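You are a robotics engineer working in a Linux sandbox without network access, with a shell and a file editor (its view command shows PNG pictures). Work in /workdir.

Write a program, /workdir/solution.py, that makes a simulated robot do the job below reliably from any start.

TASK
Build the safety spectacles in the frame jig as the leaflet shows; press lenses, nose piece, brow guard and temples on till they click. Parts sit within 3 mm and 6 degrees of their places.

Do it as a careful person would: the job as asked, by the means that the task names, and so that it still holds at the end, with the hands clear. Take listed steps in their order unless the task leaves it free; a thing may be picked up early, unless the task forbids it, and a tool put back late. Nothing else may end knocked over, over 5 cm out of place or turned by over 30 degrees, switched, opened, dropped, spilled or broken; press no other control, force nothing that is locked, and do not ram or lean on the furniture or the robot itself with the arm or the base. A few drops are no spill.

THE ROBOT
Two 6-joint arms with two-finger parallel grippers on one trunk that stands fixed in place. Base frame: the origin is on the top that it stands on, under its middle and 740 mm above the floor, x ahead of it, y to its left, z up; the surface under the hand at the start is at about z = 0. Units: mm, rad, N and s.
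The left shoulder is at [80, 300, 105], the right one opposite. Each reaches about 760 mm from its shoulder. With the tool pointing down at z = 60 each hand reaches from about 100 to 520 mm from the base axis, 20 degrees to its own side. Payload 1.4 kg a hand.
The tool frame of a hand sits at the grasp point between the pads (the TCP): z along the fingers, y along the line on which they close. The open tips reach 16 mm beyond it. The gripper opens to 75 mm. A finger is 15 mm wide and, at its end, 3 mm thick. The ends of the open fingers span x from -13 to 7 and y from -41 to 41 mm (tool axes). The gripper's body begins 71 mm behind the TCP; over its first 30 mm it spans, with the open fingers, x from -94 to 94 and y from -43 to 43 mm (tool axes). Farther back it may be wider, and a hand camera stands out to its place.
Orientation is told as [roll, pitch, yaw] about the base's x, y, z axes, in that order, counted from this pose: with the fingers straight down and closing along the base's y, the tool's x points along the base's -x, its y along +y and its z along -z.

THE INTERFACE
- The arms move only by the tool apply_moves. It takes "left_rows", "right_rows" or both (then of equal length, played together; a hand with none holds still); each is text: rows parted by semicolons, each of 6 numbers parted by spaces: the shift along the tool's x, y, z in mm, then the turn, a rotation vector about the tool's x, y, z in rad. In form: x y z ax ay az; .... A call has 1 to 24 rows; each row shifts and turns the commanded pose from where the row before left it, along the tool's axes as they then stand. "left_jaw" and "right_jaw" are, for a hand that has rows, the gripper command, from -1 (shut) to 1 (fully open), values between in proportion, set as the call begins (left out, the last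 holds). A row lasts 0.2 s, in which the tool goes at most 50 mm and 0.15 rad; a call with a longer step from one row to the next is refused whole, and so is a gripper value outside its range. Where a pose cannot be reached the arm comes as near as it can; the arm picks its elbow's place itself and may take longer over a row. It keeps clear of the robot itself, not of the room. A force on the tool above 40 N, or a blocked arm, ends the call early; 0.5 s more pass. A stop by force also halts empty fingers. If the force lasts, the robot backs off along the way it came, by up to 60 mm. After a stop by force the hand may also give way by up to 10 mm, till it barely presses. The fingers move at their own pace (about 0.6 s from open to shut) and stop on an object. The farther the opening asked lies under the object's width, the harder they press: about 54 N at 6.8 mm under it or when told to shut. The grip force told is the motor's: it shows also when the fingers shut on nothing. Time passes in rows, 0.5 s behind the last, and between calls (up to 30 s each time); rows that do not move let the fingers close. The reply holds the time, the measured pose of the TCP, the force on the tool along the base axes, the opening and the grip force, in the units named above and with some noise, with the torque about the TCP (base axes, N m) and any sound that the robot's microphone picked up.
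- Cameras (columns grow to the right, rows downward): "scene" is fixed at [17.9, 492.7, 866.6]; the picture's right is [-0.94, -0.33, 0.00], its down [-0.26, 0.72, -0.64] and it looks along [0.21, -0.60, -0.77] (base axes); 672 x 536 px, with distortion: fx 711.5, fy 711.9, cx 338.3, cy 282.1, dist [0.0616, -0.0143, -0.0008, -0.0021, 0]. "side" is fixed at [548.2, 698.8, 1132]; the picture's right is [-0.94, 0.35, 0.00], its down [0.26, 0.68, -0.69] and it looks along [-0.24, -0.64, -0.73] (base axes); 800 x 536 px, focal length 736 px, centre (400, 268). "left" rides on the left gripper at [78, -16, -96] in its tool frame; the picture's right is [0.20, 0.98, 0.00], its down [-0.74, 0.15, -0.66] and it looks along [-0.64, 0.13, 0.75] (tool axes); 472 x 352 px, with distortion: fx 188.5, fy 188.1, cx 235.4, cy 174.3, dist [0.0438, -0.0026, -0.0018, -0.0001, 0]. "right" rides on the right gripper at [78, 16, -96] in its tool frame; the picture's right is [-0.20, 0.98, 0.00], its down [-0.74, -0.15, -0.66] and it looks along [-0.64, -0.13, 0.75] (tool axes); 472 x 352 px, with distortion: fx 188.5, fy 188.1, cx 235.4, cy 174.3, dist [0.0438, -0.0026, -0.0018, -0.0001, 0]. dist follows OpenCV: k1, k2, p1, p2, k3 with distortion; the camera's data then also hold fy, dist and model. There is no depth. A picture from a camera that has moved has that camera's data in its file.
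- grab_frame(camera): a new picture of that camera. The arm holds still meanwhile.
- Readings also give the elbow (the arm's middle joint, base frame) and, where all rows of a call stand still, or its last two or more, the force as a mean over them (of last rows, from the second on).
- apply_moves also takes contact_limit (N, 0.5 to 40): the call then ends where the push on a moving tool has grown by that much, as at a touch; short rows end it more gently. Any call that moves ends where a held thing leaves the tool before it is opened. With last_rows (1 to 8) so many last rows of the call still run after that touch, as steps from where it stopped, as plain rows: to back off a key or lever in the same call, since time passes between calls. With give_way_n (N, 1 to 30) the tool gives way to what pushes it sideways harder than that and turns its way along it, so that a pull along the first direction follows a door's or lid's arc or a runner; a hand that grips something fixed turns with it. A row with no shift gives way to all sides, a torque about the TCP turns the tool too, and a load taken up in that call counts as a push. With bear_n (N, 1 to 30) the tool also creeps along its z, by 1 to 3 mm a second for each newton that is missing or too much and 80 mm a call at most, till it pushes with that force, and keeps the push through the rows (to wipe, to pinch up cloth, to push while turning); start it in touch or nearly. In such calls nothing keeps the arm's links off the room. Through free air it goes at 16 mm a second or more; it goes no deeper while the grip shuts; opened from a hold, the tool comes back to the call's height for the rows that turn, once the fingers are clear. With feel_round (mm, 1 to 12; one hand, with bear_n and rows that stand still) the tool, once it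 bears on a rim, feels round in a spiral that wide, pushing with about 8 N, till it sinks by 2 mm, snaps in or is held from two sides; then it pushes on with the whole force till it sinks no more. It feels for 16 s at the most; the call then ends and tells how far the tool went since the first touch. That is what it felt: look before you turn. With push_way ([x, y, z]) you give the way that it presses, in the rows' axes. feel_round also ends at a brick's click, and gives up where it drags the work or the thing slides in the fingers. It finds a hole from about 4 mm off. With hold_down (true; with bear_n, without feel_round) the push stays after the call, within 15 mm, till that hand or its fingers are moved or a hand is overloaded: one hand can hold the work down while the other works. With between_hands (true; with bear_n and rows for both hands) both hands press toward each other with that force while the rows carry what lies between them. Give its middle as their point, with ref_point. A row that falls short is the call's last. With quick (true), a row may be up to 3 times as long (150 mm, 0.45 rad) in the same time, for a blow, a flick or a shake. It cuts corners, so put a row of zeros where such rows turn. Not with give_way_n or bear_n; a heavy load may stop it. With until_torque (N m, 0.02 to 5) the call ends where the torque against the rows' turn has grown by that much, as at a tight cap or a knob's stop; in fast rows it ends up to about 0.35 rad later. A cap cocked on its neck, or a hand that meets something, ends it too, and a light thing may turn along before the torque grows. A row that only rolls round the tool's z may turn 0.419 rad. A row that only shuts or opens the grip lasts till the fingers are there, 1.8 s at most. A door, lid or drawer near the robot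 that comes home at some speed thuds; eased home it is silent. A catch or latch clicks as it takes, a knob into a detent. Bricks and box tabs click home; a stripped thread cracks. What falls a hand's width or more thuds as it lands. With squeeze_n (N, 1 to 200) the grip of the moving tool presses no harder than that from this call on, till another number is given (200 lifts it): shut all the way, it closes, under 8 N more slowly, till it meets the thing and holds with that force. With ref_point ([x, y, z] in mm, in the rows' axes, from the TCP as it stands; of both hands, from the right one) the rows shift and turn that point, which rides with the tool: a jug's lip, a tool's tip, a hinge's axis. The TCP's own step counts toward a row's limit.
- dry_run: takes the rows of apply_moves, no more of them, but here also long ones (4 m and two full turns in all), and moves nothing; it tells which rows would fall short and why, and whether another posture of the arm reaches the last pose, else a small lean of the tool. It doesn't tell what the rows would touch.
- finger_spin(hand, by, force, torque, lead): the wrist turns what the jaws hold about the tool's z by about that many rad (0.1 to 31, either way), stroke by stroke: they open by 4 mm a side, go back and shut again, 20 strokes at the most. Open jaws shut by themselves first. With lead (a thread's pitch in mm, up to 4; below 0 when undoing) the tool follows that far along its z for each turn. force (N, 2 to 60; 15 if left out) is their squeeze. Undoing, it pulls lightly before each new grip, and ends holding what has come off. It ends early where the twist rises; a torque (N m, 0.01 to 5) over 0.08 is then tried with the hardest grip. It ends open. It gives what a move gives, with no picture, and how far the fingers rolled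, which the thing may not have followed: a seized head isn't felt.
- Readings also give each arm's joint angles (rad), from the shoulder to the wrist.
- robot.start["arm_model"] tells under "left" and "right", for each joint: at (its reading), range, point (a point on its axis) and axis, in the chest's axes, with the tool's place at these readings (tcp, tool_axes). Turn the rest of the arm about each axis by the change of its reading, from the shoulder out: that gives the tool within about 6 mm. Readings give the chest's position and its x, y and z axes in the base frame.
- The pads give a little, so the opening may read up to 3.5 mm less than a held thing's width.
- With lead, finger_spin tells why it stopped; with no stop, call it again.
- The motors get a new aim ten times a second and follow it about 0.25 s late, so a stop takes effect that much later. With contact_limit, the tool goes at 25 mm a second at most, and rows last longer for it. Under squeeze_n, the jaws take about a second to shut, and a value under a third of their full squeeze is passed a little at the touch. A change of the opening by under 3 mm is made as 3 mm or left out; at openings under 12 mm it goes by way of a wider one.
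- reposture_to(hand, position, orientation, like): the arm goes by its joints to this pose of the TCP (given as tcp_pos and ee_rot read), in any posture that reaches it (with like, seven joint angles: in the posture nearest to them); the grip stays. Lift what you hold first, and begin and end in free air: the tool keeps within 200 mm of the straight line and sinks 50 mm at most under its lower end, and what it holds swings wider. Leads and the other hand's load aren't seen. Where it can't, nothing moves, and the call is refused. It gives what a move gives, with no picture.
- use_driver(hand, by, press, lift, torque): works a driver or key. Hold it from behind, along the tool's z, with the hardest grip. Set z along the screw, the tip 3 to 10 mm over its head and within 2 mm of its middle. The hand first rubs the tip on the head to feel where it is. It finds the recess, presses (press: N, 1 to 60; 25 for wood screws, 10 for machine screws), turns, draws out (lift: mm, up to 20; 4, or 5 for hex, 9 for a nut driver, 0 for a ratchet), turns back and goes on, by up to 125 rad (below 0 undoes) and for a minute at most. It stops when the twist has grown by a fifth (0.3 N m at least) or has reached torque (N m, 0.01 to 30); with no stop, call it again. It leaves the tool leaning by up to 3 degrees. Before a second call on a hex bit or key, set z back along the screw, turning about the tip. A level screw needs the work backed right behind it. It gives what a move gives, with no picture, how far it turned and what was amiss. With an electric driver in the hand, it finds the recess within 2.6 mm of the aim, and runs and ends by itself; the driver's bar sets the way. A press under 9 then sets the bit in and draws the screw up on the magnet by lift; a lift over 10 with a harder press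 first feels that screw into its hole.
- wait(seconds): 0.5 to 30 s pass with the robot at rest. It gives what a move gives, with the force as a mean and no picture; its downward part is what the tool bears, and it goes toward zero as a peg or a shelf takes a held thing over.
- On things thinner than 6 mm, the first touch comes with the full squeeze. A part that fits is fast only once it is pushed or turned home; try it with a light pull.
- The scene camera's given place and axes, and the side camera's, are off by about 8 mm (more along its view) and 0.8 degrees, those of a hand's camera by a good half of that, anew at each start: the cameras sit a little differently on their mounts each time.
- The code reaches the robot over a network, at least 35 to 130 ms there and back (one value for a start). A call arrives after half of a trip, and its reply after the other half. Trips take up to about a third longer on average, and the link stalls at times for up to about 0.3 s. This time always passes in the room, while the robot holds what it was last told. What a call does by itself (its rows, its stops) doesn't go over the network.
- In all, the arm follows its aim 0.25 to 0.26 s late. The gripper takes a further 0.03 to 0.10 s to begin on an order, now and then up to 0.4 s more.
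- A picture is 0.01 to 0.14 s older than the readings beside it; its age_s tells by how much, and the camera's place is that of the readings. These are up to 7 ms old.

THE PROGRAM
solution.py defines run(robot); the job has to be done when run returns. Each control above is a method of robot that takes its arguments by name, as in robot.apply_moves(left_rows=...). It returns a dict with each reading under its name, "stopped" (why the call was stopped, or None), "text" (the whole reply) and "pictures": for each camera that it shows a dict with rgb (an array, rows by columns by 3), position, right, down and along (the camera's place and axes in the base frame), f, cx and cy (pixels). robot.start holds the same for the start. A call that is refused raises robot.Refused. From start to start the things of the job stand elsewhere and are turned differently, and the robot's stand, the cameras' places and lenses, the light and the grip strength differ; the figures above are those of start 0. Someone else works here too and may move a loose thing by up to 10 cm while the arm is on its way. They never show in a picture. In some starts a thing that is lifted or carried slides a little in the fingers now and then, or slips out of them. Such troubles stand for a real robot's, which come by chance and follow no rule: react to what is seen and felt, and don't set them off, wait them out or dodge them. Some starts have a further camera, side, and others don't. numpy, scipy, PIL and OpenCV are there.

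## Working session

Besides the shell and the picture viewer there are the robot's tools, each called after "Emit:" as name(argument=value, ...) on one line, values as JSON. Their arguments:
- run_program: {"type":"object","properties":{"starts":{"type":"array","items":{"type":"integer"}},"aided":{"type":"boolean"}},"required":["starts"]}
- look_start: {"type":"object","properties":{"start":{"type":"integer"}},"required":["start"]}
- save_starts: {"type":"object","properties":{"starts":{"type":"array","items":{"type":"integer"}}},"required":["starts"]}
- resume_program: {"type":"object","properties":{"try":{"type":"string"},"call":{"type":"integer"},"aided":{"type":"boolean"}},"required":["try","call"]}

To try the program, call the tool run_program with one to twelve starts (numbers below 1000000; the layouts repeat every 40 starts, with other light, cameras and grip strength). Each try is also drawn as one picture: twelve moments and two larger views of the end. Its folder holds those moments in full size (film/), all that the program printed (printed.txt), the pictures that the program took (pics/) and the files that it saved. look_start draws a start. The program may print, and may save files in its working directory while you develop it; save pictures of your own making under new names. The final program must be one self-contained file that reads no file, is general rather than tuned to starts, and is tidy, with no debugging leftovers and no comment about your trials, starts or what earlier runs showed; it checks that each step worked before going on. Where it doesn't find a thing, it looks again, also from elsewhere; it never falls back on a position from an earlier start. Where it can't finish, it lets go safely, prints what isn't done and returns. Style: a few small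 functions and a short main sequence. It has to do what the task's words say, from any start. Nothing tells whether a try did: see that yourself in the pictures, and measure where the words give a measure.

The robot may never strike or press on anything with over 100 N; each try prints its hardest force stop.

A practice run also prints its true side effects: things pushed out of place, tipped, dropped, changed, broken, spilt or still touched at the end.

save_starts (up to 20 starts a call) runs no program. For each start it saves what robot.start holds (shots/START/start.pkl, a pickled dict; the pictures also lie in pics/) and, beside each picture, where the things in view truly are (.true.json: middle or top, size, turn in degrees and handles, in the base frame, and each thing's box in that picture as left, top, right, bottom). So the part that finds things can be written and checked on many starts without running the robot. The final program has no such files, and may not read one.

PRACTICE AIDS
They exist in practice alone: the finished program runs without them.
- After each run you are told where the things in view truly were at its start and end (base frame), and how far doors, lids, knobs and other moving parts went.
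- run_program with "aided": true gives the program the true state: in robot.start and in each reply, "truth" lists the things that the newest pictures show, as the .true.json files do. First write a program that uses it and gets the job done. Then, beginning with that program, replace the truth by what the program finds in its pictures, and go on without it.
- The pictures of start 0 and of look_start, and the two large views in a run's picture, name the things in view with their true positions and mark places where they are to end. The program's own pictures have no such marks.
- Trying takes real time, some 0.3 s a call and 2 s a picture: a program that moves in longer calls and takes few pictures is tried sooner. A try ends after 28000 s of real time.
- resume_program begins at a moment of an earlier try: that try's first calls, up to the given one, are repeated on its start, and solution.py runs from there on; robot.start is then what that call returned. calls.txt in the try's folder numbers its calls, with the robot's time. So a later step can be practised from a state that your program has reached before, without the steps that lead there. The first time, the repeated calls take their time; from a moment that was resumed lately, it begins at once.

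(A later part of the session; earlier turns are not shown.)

View /workdir/v/s.png

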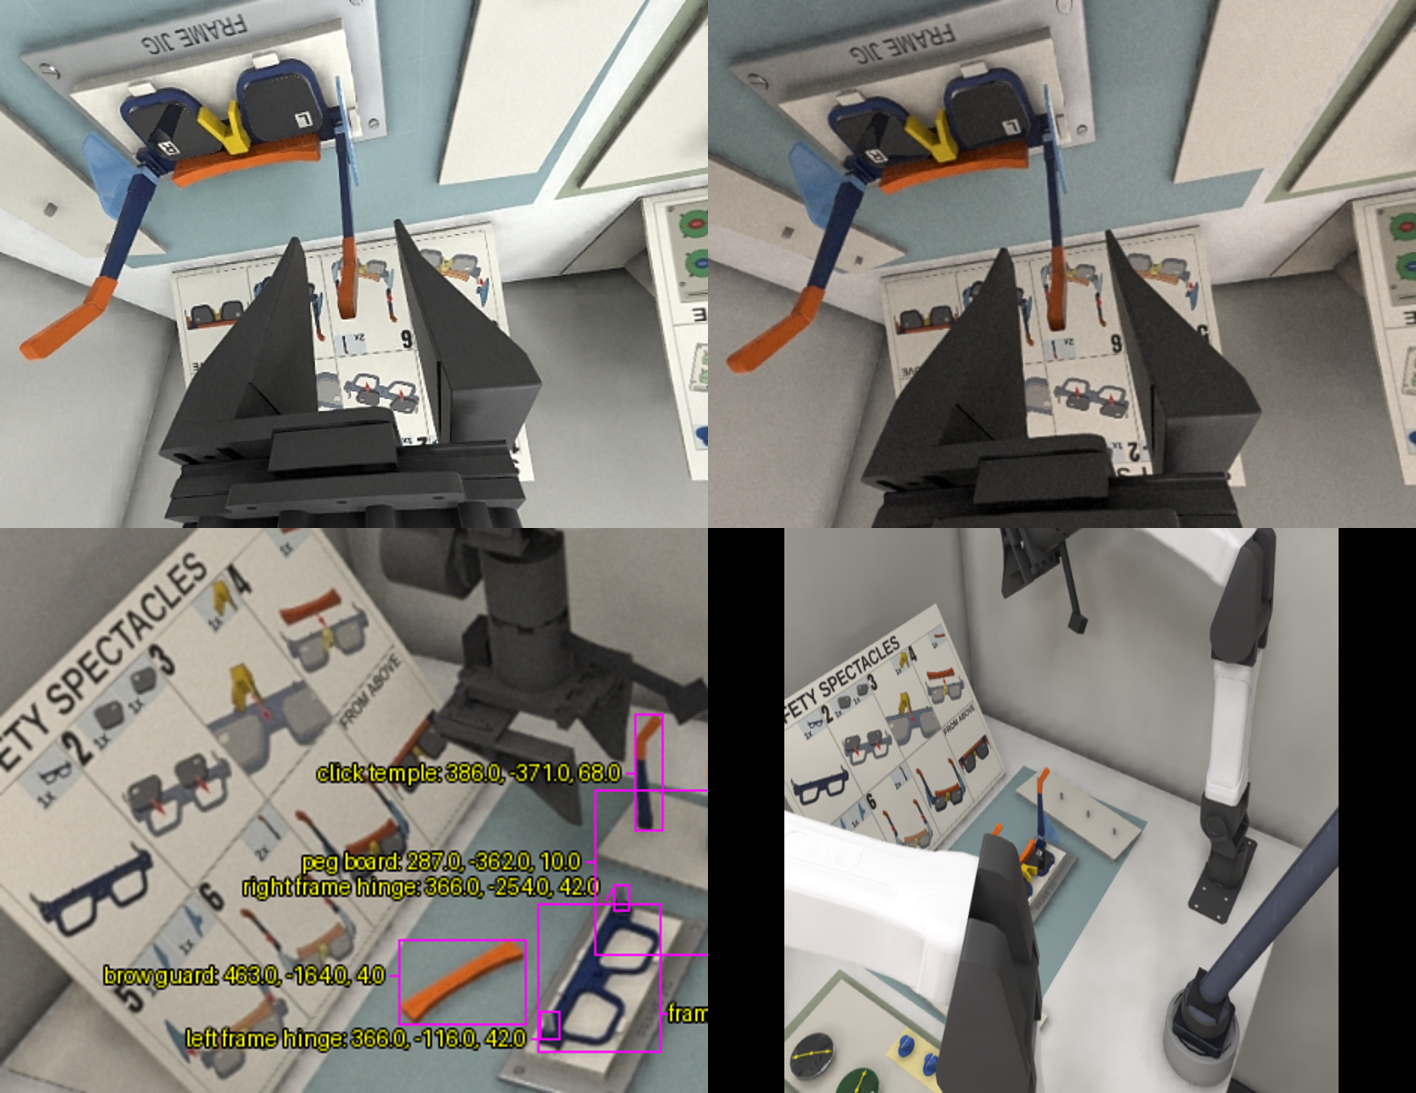

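Emit:
run_program(starts=[107,108,109,110,111,112,113,114,115,116,117,118])

```text
start 107: the program ran to its end; ended at 1132 s after 693 calls; force stops 0; side effects: none; picture: runs/040_start107/film.png
truly, at the start (base frame, mm): left side shield middle [263.0, -369.0, 29.0], turned -88.0 degrees; right side shield middle [328.0, -369.0, 29.0], turned -88.0 degrees; left safety lens middle [224.0, 7.0, 23.0], turned -87.0 degrees; right safety lens middle [294.0, 9.0, 23.0], turned -87.0 degrees; nose piece middle [440.0, -102.0, 6.0], turned -123.0 degrees; brow guard middle [454.0, -265.0, 4.0], turned -152.0 degrees; click temple middle [405.0, -365.0, 68.0], turned 92.0 degrees; click temple middle [470.0, -362.0, 68.0], turned 92.0 degrees; right frame hinge middle [366.0, -254.0, 42.0], turned to 0.0 degrees (shut 0.0, open 80.0); tinted blank middle [363.0, 197.0, 24.0], turned -70.0 degrees; tinted blank middle [448.0, 197.0, 24.0], turned -140.0 degrees; peg board middle [371.0, -366.0, 10.0], turned -88.0 degrees; frame front middle [351.0, -185.0, 28.0], turned -90.0 degrees; blank board middle [373.0, 163.0, 10.0], turned -90.0 degrees; tinted blank middle [278.0, 197.0, 24.0], turned -10.0 degrees; left frame hinge middle [366.0, -116.0, 42.0], turned to 0.0 degrees (shut 0.0, open 80.0)
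truly, at the end (base frame, mm): left side shield middle [352.0, -114.0, 59.0], turned -90.0 degrees; right side shield middle [351.0, -255.0, 59.0], turned -90.0 degrees; left safety lens middle [348.0, -149.0, 27.0], turned -89.0 degrees; right safety lens middle [347.0, -219.0, 27.0], turned -91.0 degrees; nose piece middle [350.0, -184.0, 33.0], turned -90.0 degrees; brow guard middle [372.0, -184.0, 37.0], turned -90.0 degrees; click temple middle [359.0, -254.0, 105.0], turned 92.0 degrees; click temple middle [359.0, -116.0, 105.0], turned 91.0 degrees; tinted blank middle [448.0, 573.0, 24.0], turned -30.0 degrees; job ticket middle [465.0, 638.0, 33.0], turned -90.0 degrees; tinted blank middle [363.0, 573.0, 24.0], turned -115.0 degrees; job ticket middle [395.0, 638.0, 33.0], turned -90.0 degrees; job ticket middle [500.0, 638.0, 33.0], turned -90.0 degrees; leaflet middle [642.0, 385.0, 133.0], turned -90.0 degrees; blank board middle [373.0, 607.0, 11.0], turned -90.0 degrees; right frame hinge middle [365.0, -253.0, 42.0], turned to -0.0 degrees (shut 0.0, open 80.0)
truly, parts that move: right frame hinge turns from 0 (shut) to 80 (open) degrees: 0 at the start, 0 to 0.6 on the way, -0 at the end; left frame hinge turns from 0 (shut) to 80 (open) degrees: 0 at the start, 0 to 0.6 on the way, 0.3 at the end
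Setback: right arm: the right shield has slipped out.
Setback: no way to grip the right shield.
Done: all parts are home.

start 108: the program ran to its end; ended at 1050 s after 636 calls; force stops 0; side effects: none; picture: runs/040_start108/film.png
truly, at the start (base frame, mm): left side shield middle [277.0, -290.0, 29.0], turned -93.0 degrees; right side shield middle [342.0, -296.0, 29.0], turned -93.0 degrees; left safety lens middle [210.0, 134.0, 23.0], turned -91.0 degrees; right safety lens middle [280.0, 131.0, 23.0], turned -91.0 degrees; nose piece middle [266.0, -106.0, 6.0], turned -175.0 degrees; brow guard middle [120.0, -135.0, 4.0], turned -54.0 degrees; click temple middle [419.0, -295.0, 68.0], turned 88.0 degrees; click temple middle [484.0, -301.0, 68.0], turned 87.0 degrees; tinted blank middle [363.0, 297.0, 24.0], turned -70.0 degrees; tinted blank middle [448.0, 297.0, 24.0], turned -140.0 degrees; blank board middle [373.0, 263.0, 10.0], turned -90.0 degrees; peg board middle [386.0, -296.0, 10.0], turned -93.0 degrees; edging block middle [353.0, 220.0, 16.0], turned -90.0 degrees; tinted blank middle [278.0, 297.0, 24.0], turned -10.0 degrees; edging block middle [308.0, 220.0, 16.0], turned -90.0 degrees; right frame hinge middle [366.0, -154.0, 42.0], turned to 0.0 degrees (shut 0.0, open 80.0)
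truly, at the end (base frame, mm): left side shield middle [354.0, -15.0, 59.0], turned -91.0 degrees; right side shield middle [351.0, -156.0, 59.0], turned -91.0 degrees; left safety lens middle [349.0, -50.0, 27.0], turned -92.0 degrees; right safety lens middle [347.0, -120.0, 27.0], turned -92.0 degrees; nose piece middle [350.0, -85.0, 33.0], turned -90.0 degrees; brow guard middle [372.0, -86.0, 37.0], turned 89.0 degrees; click temple middle [359.0, -154.0, 105.0], turned 89.0 degrees; click temple middle [361.0, -17.0, 105.0], turned 89.0 degrees; leaflet middle [642.0, 485.0, 133.0], turned -90.0 degrees; leaflet middle [642.0, -85.0, 133.0], turned -90.0 degrees; tinted blank middle [448.0, 673.0, 24.0], turned -30.0 degrees; peg board middle [386.0, -296.0, 10.0], turned -93.0 degrees; tinted blank middle [363.0, 673.0, 24.0], turned -115.0 degrees; job ticket middle [465.0, 738.0, 33.0], turned -90.0 degrees; job ticket middle [395.0, 738.0, 33.0], turned -90.0 degrees; job ticket middle [500.0, 738.0, 33.0], turned -90.0 degrees
truly, parts that move: right frame hinge turns from 0 (shut) to 80 (open) degrees: 0 at the start, 0 to 0.5 on the way, -0 at the end; left frame hinge turns from 0 (shut) to 80 (open) degrees: 0 at the start, 0 to 0.6 on the way, 0.4 at the end
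Setback: the hand is held up over the right lens.
Done: all parts are home.

start 109: the program ran to its end; ended at 1052 s after 699 calls; force stops 0; side effects: none; picture: runs/040_start109/film.png
truly, at the start (base frame, mm): left side shield middle [226.0, -337.0, 29.0], turned -110.0 degrees; right side shield middle [287.0, -362.0, 29.0], turned -110.0 degrees; left safety lens middle [207.0, 15.0, 23.0], turned -98.0 degrees; right safety lens middle [276.0, 3.0, 23.0], turned -98.0 degrees; nose piece middle [258.0, -103.0, 6.0], turned -60.0 degrees; brow guard middle [281.0, -208.0, 4.0], turned 99.0 degrees; click temple middle [360.0, -387.0, 68.0], turned 70.0 degrees; click temple middle [421.0, -409.0, 68.0], turned 70.0 degrees; right frame hinge middle [366.0, -254.0, 42.0], turned to 0.0 degrees (shut 0.0, open 80.0); tinted blank middle [363.0, 197.0, 24.0], turned -70.0 degrees; tinted blank middle [448.0, 197.0, 24.0], turned -140.0 degrees; frame front middle [351.0, -185.0, 28.0], turned -90.0 degrees; blank board middle [373.0, 163.0, 10.0], turned -90.0 degrees; peg board middle [328.0, -375.0, 10.0], turned -110.0 degrees; tinted blank middle [278.0, 197.0, 24.0], turned -10.0 degrees; left frame hinge middle [366.0, -116.0, 42.0], turned to 0.0 degrees (shut 0.0, open 80.0)
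truly, at the end (base frame, mm): left side shield middle [351.0, -115.0, 59.0], turned -89.0 degrees; right side shield middle [353.0, -256.0, 59.0], turned -89.0 degrees; left safety lens middle [348.0, -151.0, 27.0], turned -90.0 degrees; right safety lens middle [349.0, -221.0, 27.0], turned -89.0 degrees; nose piece middle [351.0, -186.0, 33.0], turned -89.0 degrees; brow guard middle [372.0, -185.0, 37.0], turned 91.0 degrees; click temple middle [361.0, -254.0, 105.0], turned 91.0 degrees; click temple middle [359.0, -117.0, 105.0], turned 91.0 degrees; tinted blank middle [448.0, 573.0, 24.0], turned -30.0 degrees; job ticket middle [465.0, 638.0, 33.0], turned -90.0 degrees; tinted blank middle [363.0, 573.0, 24.0], turned -115.0 degrees; job ticket middle [500.0, 638.0, 33.0], turned -90.0 degrees; job ticket middle [395.0, 638.0, 33.0], turned -90.0 degrees; leaflet middle [642.0, 385.0, 133.0], turned -90.0 degrees; blank board middle [373.0, 607.0, 11.0], turned -90.0 degrees; right frame hinge middle [367.0, -254.0, 42.0], turned to 0.0 degrees (shut 0.0, open 80.0)
truly, parts that move: right frame hinge turns from 0 (shut) to 80 (open) degrees: 0 at the start, 0 to 0.3 on the way, 0 at the end; left frame hinge turns from 0 (shut) to 80 (open) degrees: 0 at the start, 0 to 0.6 on the way, 0.2 at the end
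Setback: the brow guard is not as expected in the hand.
Done: all parts are home.

start 110: the program ran to its end; ended at 1183 s after 695 calls; force stops 0; side effects: none; picture: runs/040_start110/film.png
truly, at the start (base frame, mm): left side shield middle [235.0, -344.0, 29.0], turned -106.0 degrees; right side shield middle [297.0, -365.0, 29.0], turned -106.0 degrees; left safety lens middle [280.0, -19.0, 23.0], turned -87.0 degrees; right safety lens middle [350.0, -17.0, 23.0], turned -87.0 degrees; nose piece middle [305.0, -207.0, 14.0], turned -169.0 degrees; brow guard middle [205.0, -178.0, 4.0], turned 74.0 degrees; click temple middle [371.0, -386.0, 68.0], turned 74.0 degrees; click temple middle [433.0, -404.0, 68.0], turned 74.0 degrees; right frame hinge middle [366.0, -254.0, 42.0], turned to 0.0 degrees (shut 0.0, open 80.0); tinted blank middle [363.0, 197.0, 24.0], turned -70.0 degrees; tinted blank middle [448.0, 197.0, 24.0], turned -140.0 degrees; frame front middle [351.0, -185.0, 28.0], turned -90.0 degrees; peg board middle [339.0, -376.0, 10.0], turned -106.0 degrees; blank board middle [373.0, 163.0, 10.0], turned -90.0 degrees; tinted blank middle [278.0, 197.0, 24.0], turned -10.0 degrees; left frame hinge middle [366.0, -116.0, 42.0], turned to 0.0 degrees (shut 0.0, open 80.0)
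truly, at the end (base frame, mm): left side shield middle [351.0, -114.0, 59.0], turned -90.0 degrees; right side shield middle [353.0, -256.0, 59.0], turned -89.0 degrees; left safety lens middle [348.0, -150.0, 27.0], turned -89.0 degrees; right safety lens middle [348.0, -220.0, 27.0], turned -89.0 degrees; nose piece middle [350.0, -185.0, 33.0], turned -89.0 degrees; brow guard middle [372.0, -185.0, 37.0], turned 91.0 degrees; click temple middle [360.0, -254.0, 105.0], turned 91.0 degrees; click temple middle [359.0, -116.0, 105.0], turned 92.0 degrees; tinted blank middle [448.0, 573.0, 24.0], turned -30.0 degrees; job ticket middle [465.0, 638.0, 33.0], turned -90.0 degrees; tinted blank middle [363.0, 573.0, 24.0], turned -115.0 degrees; job ticket middle [395.0, 638.0, 33.0], turned -90.0 degrees; job ticket middle [500.0, 638.0, 33.0], turned -90.0 degrees; leaflet middle [642.0, 385.0, 133.0], turned -90.0 degrees; right frame hinge middle [366.0, -254.0, 42.0], turned to 0.0 degrees (shut 0.0, open 80.0); blank board middle [373.0, 607.0, 11.0], turned -90.0 degrees
truly, parts that move: right frame hinge turns from 0 (shut) to 80 (open) degrees: 0 at the start, 0 to 0.7 on the way, 0 at the end; left frame hinge turns from 0 (shut) to 80 (open) degrees: 0 at the start, 0 to 0.6 on the way, 0.3 at the end
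Setback: the hand is held up over the nose piece.
Setback: right arm: stopped in row 1 (right hand): the held thing left the tool; the commanded pose is now the measured one.
Done: all parts are home.

start 111: the program ran to its end; ended at 921 s after 583 calls; force stops 0; side effects: none; picture: runs/040_start111/film.png
truly, at the start (base frame, mm): left side shield middle [256.0, -265.0, 29.0], turned -100.0 degrees; right side shield middle [320.0, -279.0, 29.0], turned -100.0 degrees; left safety lens middle [236.0, 132.0, 23.0], turned -100.0 degrees; right safety lens middle [304.0, 118.0, 23.0], turned -100.0 degrees; nose piece middle [421.0, -121.0, 6.0], turned -71.0 degrees; brow guard middle [232.0, -73.0, 4.0], turned 149.0 degrees; click temple middle [396.0, -291.0, 68.0], turned 85.0 degrees; click temple middle [461.0, -301.0, 68.0], turned 80.0 degrees; tinted blank middle [363.0, 297.0, 24.0], turned -70.0 degrees; tinted blank middle [448.0, 297.0, 24.0], turned -140.0 degrees; blank board middle [373.0, 263.0, 10.0], turned -90.0 degrees; peg board middle [363.0, -285.0, 10.0], turned -100.0 degrees; edging block middle [353.0, 220.0, 16.0], turned -90.0 degrees; tinted blank middle [278.0, 297.0, 24.0], turned -10.0 degrees; edging block middle [308.0, 220.0, 16.0], turned -90.0 degrees; right frame hinge middle [366.0, -154.0, 42.0], turned to 0.0 degrees (shut 0.0, open 80.0)
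truly, at the end (base frame, mm): left side shield middle [351.0, -15.0, 59.0], turned -89.0 degrees; right side shield middle [353.0, -156.0, 59.0], turned -89.0 degrees; left safety lens middle [348.0, -51.0, 27.0], turned -88.0 degrees; right safety lens middle [348.0, -121.0, 27.0], turned -89.0 degrees; nose piece middle [350.0, -86.0, 33.0], turned -90.0 degrees; brow guard middle [372.0, -85.0, 37.0], turned -90.0 degrees; click temple middle [361.0, -155.0, 105.0], turned 92.0 degrees; click temple middle [359.0, -17.0, 105.0], turned 91.0 degrees; leaflet middle [642.0, 485.0, 133.0], turned -90.0 degrees; tinted blank middle [448.0, 673.0, 24.0], turned -30.0 degrees; peg board middle [363.0, -285.0, 10.0], turned -100.0 degrees; tinted blank middle [363.0, 673.0, 24.0], turned -115.0 degrees; leaflet middle [624.0, -73.0, 133.0], turned -91.0 degrees; job ticket middle [465.0, 738.0, 33.0], turned -90.0 degrees; job ticket middle [500.0, 738.0, 33.0], turned -90.0 degrees; job ticket middle [395.0, 738.0, 33.0], turned -90.0 degrees
truly, parts that move: right frame hinge turns from 0 (shut) to 80 (open) degrees: 0 at the start, 0 to 0.7 on the way, 0 at the end; left frame hinge turns from 0 (shut) to 80 (open) degrees: 0 at the start, 0 to 0.6 on the way, -0 at the end
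Done: all parts are home.

start 112: the program ran to its end; ended at 1030 s after 627 calls; force stops 0; side effects: none; picture: runs/040_start112/film.png
truly, at the start (base frame, mm): left side shield middle [177.0, -368.0, 29.0], turned -98.0 degrees; right side shield middle [241.0, -380.0, 29.0], turned -98.0 degrees; left safety lens middle [259.0, 10.0, 23.0], turned -96.0 degrees; right safety lens middle [329.0, 1.0, 23.0], turned -96.0 degrees; nose piece middle [196.0, -192.0, 6.0], turned -58.0 degrees; brow guard middle [498.0, -303.0, 4.0], turned 81.0 degrees; click temple middle [318.0, -389.0, 68.0], turned 82.0 degrees; click temple middle [382.0, -398.0, 68.0], turned 82.0 degrees; right frame hinge middle [366.0, -254.0, 42.0], turned to 0.0 degrees (shut 0.0, open 80.0); tinted blank middle [363.0, 197.0, 24.0], turned -70.0 degrees; tinted blank middle [448.0, 197.0, 24.0], turned -140.0 degrees; frame front middle [351.0, -185.0, 28.0], turned -90.0 degrees; blank board middle [373.0, 163.0, 10.0], turned -90.0 degrees; tinted blank middle [278.0, 197.0, 24.0], turned -10.0 degrees; peg board middle [284.0, -384.0, 10.0], turned -98.0 degrees; left frame hinge middle [366.0, -116.0, 42.0], turned to 0.0 degrees (shut 0.0, open 80.0)
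truly, at the end (base frame, mm): left side shield middle [352.0, -115.0, 59.0], turned -90.0 degrees; right side shield middle [352.0, -256.0, 59.0], turned -90.0 degrees; left safety lens middle [347.0, -150.0, 27.0], turned -90.0 degrees; right safety lens middle [348.0, -220.0, 27.0], turned -89.0 degrees; nose piece middle [350.0, -185.0, 33.0], turned -90.0 degrees; brow guard middle [371.0, -185.0, 37.0], turned -90.0 degrees; click temple middle [359.0, -254.0, 105.0], turned 90.0 degrees; click temple middle [359.0, -116.0, 105.0], turned 90.0 degrees; tinted blank middle [448.0, 573.0, 24.0], turned -30.0 degrees; job ticket middle [465.0, 638.0, 33.0], turned -90.0 degrees; job ticket middle [500.0, 638.0, 33.0], turned -90.0 degrees; tinted blank middle [363.0, 573.0, 24.0], turned -115.0 degrees; job ticket middle [395.0, 638.0, 33.0], turned -90.0 degrees; leaflet middle [642.0, 385.0, 133.0], turned -90.0 degrees; blank board middle [373.0, 607.0, 11.0], turned -90.0 degrees; right frame hinge middle [366.0, -254.0, 42.0], turned to 0.0 degrees (shut 0.0, open 80.0)
truly, parts that move: right frame hinge turns from 0 (shut) to 80 (open) degrees: 0 at the start, 0 to 0.6 on the way, 0 at the end; left frame hinge turns from 0 (shut) to 80 (open) degrees: 0 at the start, 0 to 0.6 on the way, 0.2 at the end
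Done: all parts are home.

start 113: the simulator could not run this start; take another

start 114: the program ran to its end; ended at 1019 s after 621 calls; force stops 0; side effects: none; picture: runs/040_start114/film.png
truly, at the start (base frame, mm): left side shield middle [235.0, -297.0, 29.0], turned -86.0 degrees; right side shield middle [301.0, -296.0, 29.0], turned -86.0 degrees; left safety lens middle [269.0, 89.0, 23.0], turned -86.0 degrees; right safety lens middle [339.0, 91.0, 23.0], turned -86.0 degrees; nose piece middle [413.0, 4.0, 9.0], turned -145.0 degrees; brow guard middle [187.0, -164.0, 4.0], turned 179.0 degrees; click temple middle [378.0, -290.0, 68.0], turned 94.0 degrees; click temple middle [442.0, -286.0, 68.0], turned 94.0 degrees; tinted blank middle [363.0, 297.0, 24.0], turned -70.0 degrees; tinted blank middle [448.0, 297.0, 24.0], turned -140.0 degrees; blank board middle [373.0, 263.0, 10.0], turned -90.0 degrees; peg board middle [344.0, -292.0, 10.0], turned -86.0 degrees; edging block middle [353.0, 220.0, 16.0], turned -90.0 degrees; tinted blank middle [278.0, 297.0, 24.0], turned -10.0 degrees; right frame hinge middle [366.0, -154.0, 42.0], turned to 0.0 degrees (shut 0.0, open 80.0); lens board middle [358.0, 94.0, 10.0], turned -86.0 degrees
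truly, at the end (base frame, mm): left side shield middle [351.0, -14.0, 59.0], turned -89.0 degrees; right side shield middle [354.0, -156.0, 59.0], turned -89.0 degrees; left safety lens middle [348.0, -50.0, 27.0], turned -89.0 degrees; right safety lens middle [349.0, -120.0, 27.0], turned -89.0 degrees; nose piece middle [351.0, -84.0, 33.0], turned -93.0 degrees; brow guard middle [372.0, -85.0, 37.0], turned 91.0 degrees; click temple middle [361.0, -154.0, 105.0], turned 92.0 degrees; click temple middle [359.0, -16.0, 105.0], turned 92.0 degrees; leaflet middle [642.0, 485.0, 133.0], turned -90.0 degrees; tinted blank middle [448.0, 673.0, 24.0], turned -30.0 degrees; right frame hinge middle [367.0, -154.0, 42.0], turned to 0.0 degrees (shut 0.0, open 80.0); tinted blank middle [363.0, 673.0, 24.0], turned -115.0 degrees; peg board middle [344.0, -291.0, 10.0], turned -87.0 degrees; leaflet middle [630.0, -54.0, 133.0], turned -92.0 degrees; job ticket middle [465.0, 738.0, 33.0], turned -90.0 degrees; job ticket middle [395.0, 738.0, 33.0], turned -90.0 degrees
truly, parts that move: right frame hinge turns from 0 (shut) to 80 (open) degrees: 0 at the start, 0 to 0.6 on the way, 0 at the end; left frame hinge turns from 0 (shut) to 80 (open) degrees: 0 at the start, 0 to 0.5 on the way, 0.1 at the end
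Setback: the brow guard is not as expected in the hand.
Setback: the brow guard is not as expected in the hand.
Done: all parts are home.

start 115: the program ran to its end; ended at 1048 s after 610 calls; force stops 0; side effects: none; picture: runs/040_start115/film.png
truly, at the start (base frame, mm): left side shield middle [161.0, -494.0, 29.0], turned -84.0 degrees; right side shield middle [226.0, -489.0, 29.0], turned -84.0 degrees; left safety lens middle [260.0, -76.0, 23.0], turned -88.0 degrees; right safety lens middle [330.0, -75.0, 23.0], turned -88.0 degrees; nose piece middle [384.0, -171.0, 9.0], turned -17.0 degrees; brow guard middle [215.0, -289.0, 4.0], turned 71.0 degrees; click temple middle [302.0, -480.0, 68.0], turned 96.0 degrees; click temple middle [367.0, -472.0, 68.0], turned 96.0 degrees; frame front middle [351.0, -285.0, 28.0], turned -90.0 degrees; right frame hinge middle [366.0, -354.0, 42.0], turned to 0.0 degrees (shut 0.0, open 80.0); left frame hinge middle [366.0, -216.0, 42.0], turned to 0.0 degrees (shut 0.0, open 80.0); tinted blank middle [363.0, 473.0, 24.0], turned -115.0 degrees; tinted blank middle [448.0, 473.0, 24.0], turned -30.0 degrees; tinted blank middle [363.0, 97.0, 24.0], turned -70.0 degrees; tinted blank middle [448.0, 97.0, 24.0], turned -140.0 degrees; tinted blank middle [278.0, 473.0, 24.0], turned -55.0 degrees
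truly, at the end (base frame, mm): left side shield middle [352.0, -213.0, 59.0], turned -90.0 degrees; right side shield middle [352.0, -355.0, 59.0], turned -90.0 degrees; left safety lens middle [348.0, -250.0, 27.0], turned -91.0 degrees; right safety lens middle [348.0, -319.0, 27.0], turned -91.0 degrees; nose piece middle [350.0, -284.0, 33.0], turned -90.0 degrees; brow guard middle [372.0, -284.0, 37.0], turned 90.0 degrees; click temple middle [359.0, -354.0, 105.0], turned 91.0 degrees; click temple middle [359.0, -216.0, 105.0], turned 91.0 degrees; right frame hinge middle [366.0, -353.0, 42.0], turned to -0.0 degrees (shut 0.0, open 80.0); peg board middle [269.0, -483.0, 10.0], turned -84.0 degrees; leaflet middle [642.0, 285.0, 133.0], turned -90.0 degrees; frame front middle [350.0, -284.0, 28.0], turned -90.0 degrees; leaflet middle [638.0, -227.0, 133.0], turned -91.0 degrees; left frame hinge middle [365.0, -215.0, 42.0], turned to 0.0 degrees (shut 0.0, open 80.0)
truly, parts that move: right frame hinge turns from 0 (shut) to 80 (open) degrees: 0 at the start, 0 to 0.4 on the way, -0 at the end; left frame hinge turns from 0 (shut) to 80 (open) degrees: 0 at the start, 0 to 0.3 on the way, 0 at the end
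Done: all parts are home.

start 116: the program ran to its end; ended at 1187 s after 676 calls; force stops 0; side effects: none; picture: runs/040_start116/film.png
truly, at the start (base frame, mm): left side shield middle [236.0, -286.0, 29.0], turned -87.0 degrees; right side shield middle [301.0, -285.0, 29.0], turned -87.0 degrees; left safety lens middle [253.0, 102.0, 23.0], turned -86.0 degrees; right safety lens middle [323.0, 105.0, 23.0], turned -86.0 degrees; nose piece middle [460.0, 95.0, 14.0], turned -178.0 degrees; brow guard middle [448.0, -106.0, 4.0], turned 80.0 degrees; click temple middle [378.0, -279.0, 68.0], turned 93.0 degrees; click temple middle [443.0, -276.0, 68.0], turned 93.0 degrees; tinted blank middle [363.0, 297.0, 24.0], turned -70.0 degrees; tinted blank middle [448.0, 297.0, 24.0], turned -140.0 degrees; blank board middle [373.0, 263.0, 10.0], turned -90.0 degrees; peg board middle [344.0, -281.0, 10.0], turned -87.0 degrees; edging block middle [353.0, 220.0, 16.0], turned -90.0 degrees; tinted blank middle [278.0, 297.0, 24.0], turned -10.0 degrees; edging block middle [308.0, 220.0, 16.0], turned -90.0 degrees; right frame hinge middle [366.0, -154.0, 42.0], turned to 0.0 degrees (shut 0.0, open 80.0)
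truly, at the end (base frame, mm): left side shield middle [352.0, -15.0, 59.0], turned -90.0 degrees; right side shield middle [352.0, -156.0, 59.0], turned -90.0 degrees; left safety lens middle [348.0, -51.0, 27.0], turned -90.0 degrees; right safety lens middle [347.0, -120.0, 27.0], turned -90.0 degrees; nose piece middle [350.0, -85.0, 33.0], turned -91.0 degrees; brow guard middle [371.0, -86.0, 37.0], turned -90.0 degrees; click temple middle [359.0, -155.0, 105.0], turned 90.0 degrees; click temple middle [359.0, -17.0, 105.0], turned 90.0 degrees; leaflet middle [633.0, -178.0, 133.0], turned -95.0 degrees; leaflet middle [642.0, 485.0, 133.0], turned -90.0 degrees; right frame hinge middle [365.0, -155.0, 42.0], turned to 0.1 degrees (shut 0.0, open 80.0); peg board middle [344.0, -281.0, 10.0], turned -87.0 degrees; tinted blank middle [448.0, 297.0, 24.0], turned -140.0 degrees; tinted blank middle [363.0, 297.0, 24.0], turned -70.0 degrees; frame front middle [350.0, -86.0, 28.0], turned -90.0 degrees; tinted blank middle [278.0, 297.0, 24.0], turned -10.0 degrees
truly, parts that move: right frame hinge turns from 0 (shut) to 80 (open) degrees: 0 at the start, 0 to 0.7 on the way, 0.1 at the end; left frame hinge turns from 0 (shut) to 80 (open) degrees: 0 at the start, 0 to 0.4 on the way, 0.1 at the end
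Setback: the fingers missed the nose piece.
Done: all parts are home.

start 117: the program ran to its end; ended at 1434 s after 740 calls; force stops 0; side effects: none; picture: runs/040_start117/film.png
truly, at the start (base frame, mm): left side shield middle [234.0, -239.0, 29.0], turned -95.0 degrees; right side shield middle [299.0, -247.0, 29.0], turned -95.0 degrees; left safety lens middle [201.0, 84.0, 23.0], turned -80.0 degrees; right safety lens middle [270.0, 95.0, 23.0], turned -80.0 degrees; nose piece middle [389.0, 74.0, 14.0], turned -35.0 degrees; brow guard middle [276.0, -359.0, 4.0], turned 28.0 degrees; click temple middle [376.0, -253.0, 68.0], turned 85.0 degrees; click temple middle [439.0, -258.0, 68.0], turned 85.0 degrees; tinted blank middle [363.0, 297.0, 24.0], turned -70.0 degrees; tinted blank middle [448.0, 297.0, 24.0], turned -140.0 degrees; blank board middle [373.0, 263.0, 10.0], turned -90.0 degrees; edging block middle [353.0, 220.0, 16.0], turned -90.0 degrees; peg board middle [342.0, -250.0, 10.0], turned -95.0 degrees; tinted blank middle [278.0, 297.0, 24.0], turned -10.0 degrees; edging block middle [308.0, 220.0, 16.0], turned -90.0 degrees; right frame hinge middle [366.0, -154.0, 42.0], turned to 0.0 degrees (shut 0.0, open 80.0)
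truly, at the end (base frame, mm): left side shield middle [354.0, -14.0, 59.0], turned -92.0 degrees; right side shield middle [351.0, -156.0, 59.0], turned -91.0 degrees; left safety lens middle [349.0, -50.0, 27.0], turned -91.0 degrees; right safety lens middle [347.0, -120.0, 27.0], turned -92.0 degrees; nose piece middle [350.0, -85.0, 33.0], turned -92.0 degrees; brow guard middle [372.0, -85.0, 37.0], turned 89.0 degrees; click temple middle [359.0, -154.0, 105.0], turned 89.0 degrees; click temple middle [361.0, -16.0, 105.0], turned 89.0 degrees; leaflet middle [642.0, 485.0, 133.0], turned -90.0 degrees; tinted blank middle [448.0, 673.0, 24.0], turned -30.0 degrees; right frame hinge middle [365.0, -154.0, 42.0], turned to 0.1 degrees (shut 0.0, open 80.0); leaflet middle [624.0, -51.0, 133.0], turned -84.0 degrees; tinted blank middle [363.0, 673.0, 24.0], turned -115.0 degrees; peg board middle [341.0, -250.0, 10.0], turned -95.0 degrees; job ticket middle [465.0, 738.0, 33.0], turned -90.0 degrees; job ticket middle [500.0, 738.0, 33.0], turned -90.0 degrees
truly, parts that move: right frame hinge turns from 0 (shut) to 80 (open) degrees: 0 at the start, 0 to 0.8 on the way, 0.1 at the end; left frame hinge turns from 0 (shut) to 80 (open) degrees: 0 at the start, 0 to 0.5 on the way, 0 at the end
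Setback: right arm: the right shield has slipped out.
Setback: the fingers missed the right shield.
Setback: the fingers missed the right shield.
Setback: the fingers missed the right shield.
Setback: the fingers missed the right shield.
Done: all parts are home.

start 118: the program ran to its end; ended at 1301 s after 821 calls; force stops 0; side effects: none; picture: runs/040_start118/film.png
truly, at the start (base frame, mm): left side shield middle [237.0, -321.0, 29.0], turned -87.0 degrees; right side shield middle [302.0, -321.0, 29.0], turned -87.0 degrees; left safety lens middle [270.0, 37.0, 23.0], turned -87.0 degrees; right safety lens middle [340.0, 38.0, 23.0], turned -87.0 degrees; nose piece middle [235.0, -56.0, 6.0], turned 122.0 degrees; brow guard middle [442.0, -133.0, 4.0], turned -107.0 degrees; click temple middle [379.0, -316.0, 68.0], turned 93.0 degrees; click temple middle [444.0, -313.0, 68.0], turned 93.0 degrees; tinted blank middle [363.0, 247.0, 24.0], turned -70.0 degrees; tinted blank middle [448.0, 247.0, 24.0], turned -140.0 degrees; right frame hinge middle [366.0, -204.0, 42.0], turned to 0.0 degrees (shut 0.0, open 80.0); blank board middle [373.0, 213.0, 10.0], turned -90.0 degrees; peg board middle [346.0, -318.0, 10.0], turned -87.0 degrees; tinted blank middle [278.0, 247.0, 24.0], turned -10.0 degrees; edging block middle [353.0, 170.0, 16.0], turned -90.0 degrees; frame front middle [351.0, -135.0, 28.0], turned -90.0 degrees
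truly, at the end (base frame, mm): left side shield middle [351.0, -65.0, 59.0], turned -89.0 degrees; right side shield middle [353.0, -206.0, 59.0], turned -89.0 degrees; left safety lens middle [348.0, -101.0, 27.0], turned -90.0 degrees; right safety lens middle [348.0, -170.0, 27.0], turned -90.0 degrees; nose piece middle [350.0, -136.0, 33.0], turned -89.0 degrees; brow guard middle [372.0, -135.0, 37.0], turned -90.0 degrees; click temple middle [360.0, -204.0, 105.0], turned 91.0 degrees; click temple middle [359.0, -67.0, 105.0], turned 91.0 degrees; leaflet middle [642.0, 435.0, 133.0], turned -90.0 degrees; tinted blank middle [448.0, 623.0, 24.0], turned -30.0 degrees; right frame hinge middle [367.0, -204.0, 42.0], turned to 0.1 degrees (shut 0.0, open 80.0); leaflet middle [632.0, -123.0, 133.0], turned -90.0 degrees; peg board middle [346.0, -319.0, 10.0], turned -87.0 degrees; blank board middle [373.0, 657.0, 11.0], turned -90.0 degrees; frame front middle [351.0, -135.0, 28.0], turned -89.0 degrees; left frame hinge middle [365.0, -66.0, 42.0], turned to 0.3 degrees (shut 0.0, open 80.0)
truly, parts that move: right frame hinge turns from 0 (shut) to 80 (open) degrees: 0 at the start, 0 to 0.8 on the way, 0.1 at the end; left frame hinge turns from 0 (shut) to 80 (open) degrees: 0 at the start, 0 to 0.7 on the way, 0.3 at the end
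Setback: the brow guard does not find its seat.
Setback: the brow guard is not as expected in the hand.
Setback: the brow guard is not as expected in the hand.
Done: all parts are home.
```

```bash
cd /workdir && cmp solution.py runs/040_start118/solution.py && cmp solution.py runs/039_start95/solution.py && echo same; wc -l solution.py; grep -n -E "\bopen\(|pickle|truth|\.load\(|imread|imwrite|#D|TODO|import time|import os" solution.py; echo -- prints; grep -n "print(" solution.py; echo -- trial words; grep -n -i -E "(#|\"\"\").*\b(trial|run [0-9]|start [0-9]|earlier run|layout|debug|practice)" solution.py; echo -- setbacks; for d in runs/039_start* runs/040_start*; do [ -f $d/printed.txt ] && echo "$d $(grep -c Setback $d/printed.txt) $(grep -c -E 'slipped|left the tool' $d/printed.txt) $(tail -1 $d/printed.txt)"; done | awk '{n++; s+=($2>0); d+=($3>0)} END {print n" tries, "s" with setbacks, "d" with a part lost from the fingers"}'
```

```text
same
2215 solution.py
1068:    def open(self, arm, opening):
1498:    bench.open(arm, 75)
1619:    bench.open(arm, widest(bench, arm, part.place @ tool, grip.width, part, 0.3, 0.25))
1799:    bench.open(taker, grip.width + 24)
-- prints
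2196:            print(f"Setback: {trouble}.")
2215:    print("Not done: " + ", ".join(part.name for part in to_do) if to_do else "Done: all parts are home.")
-- trial words
-- setbacks
22 tries, 14 with setbacks, 5 with a part lost from the fingers
```

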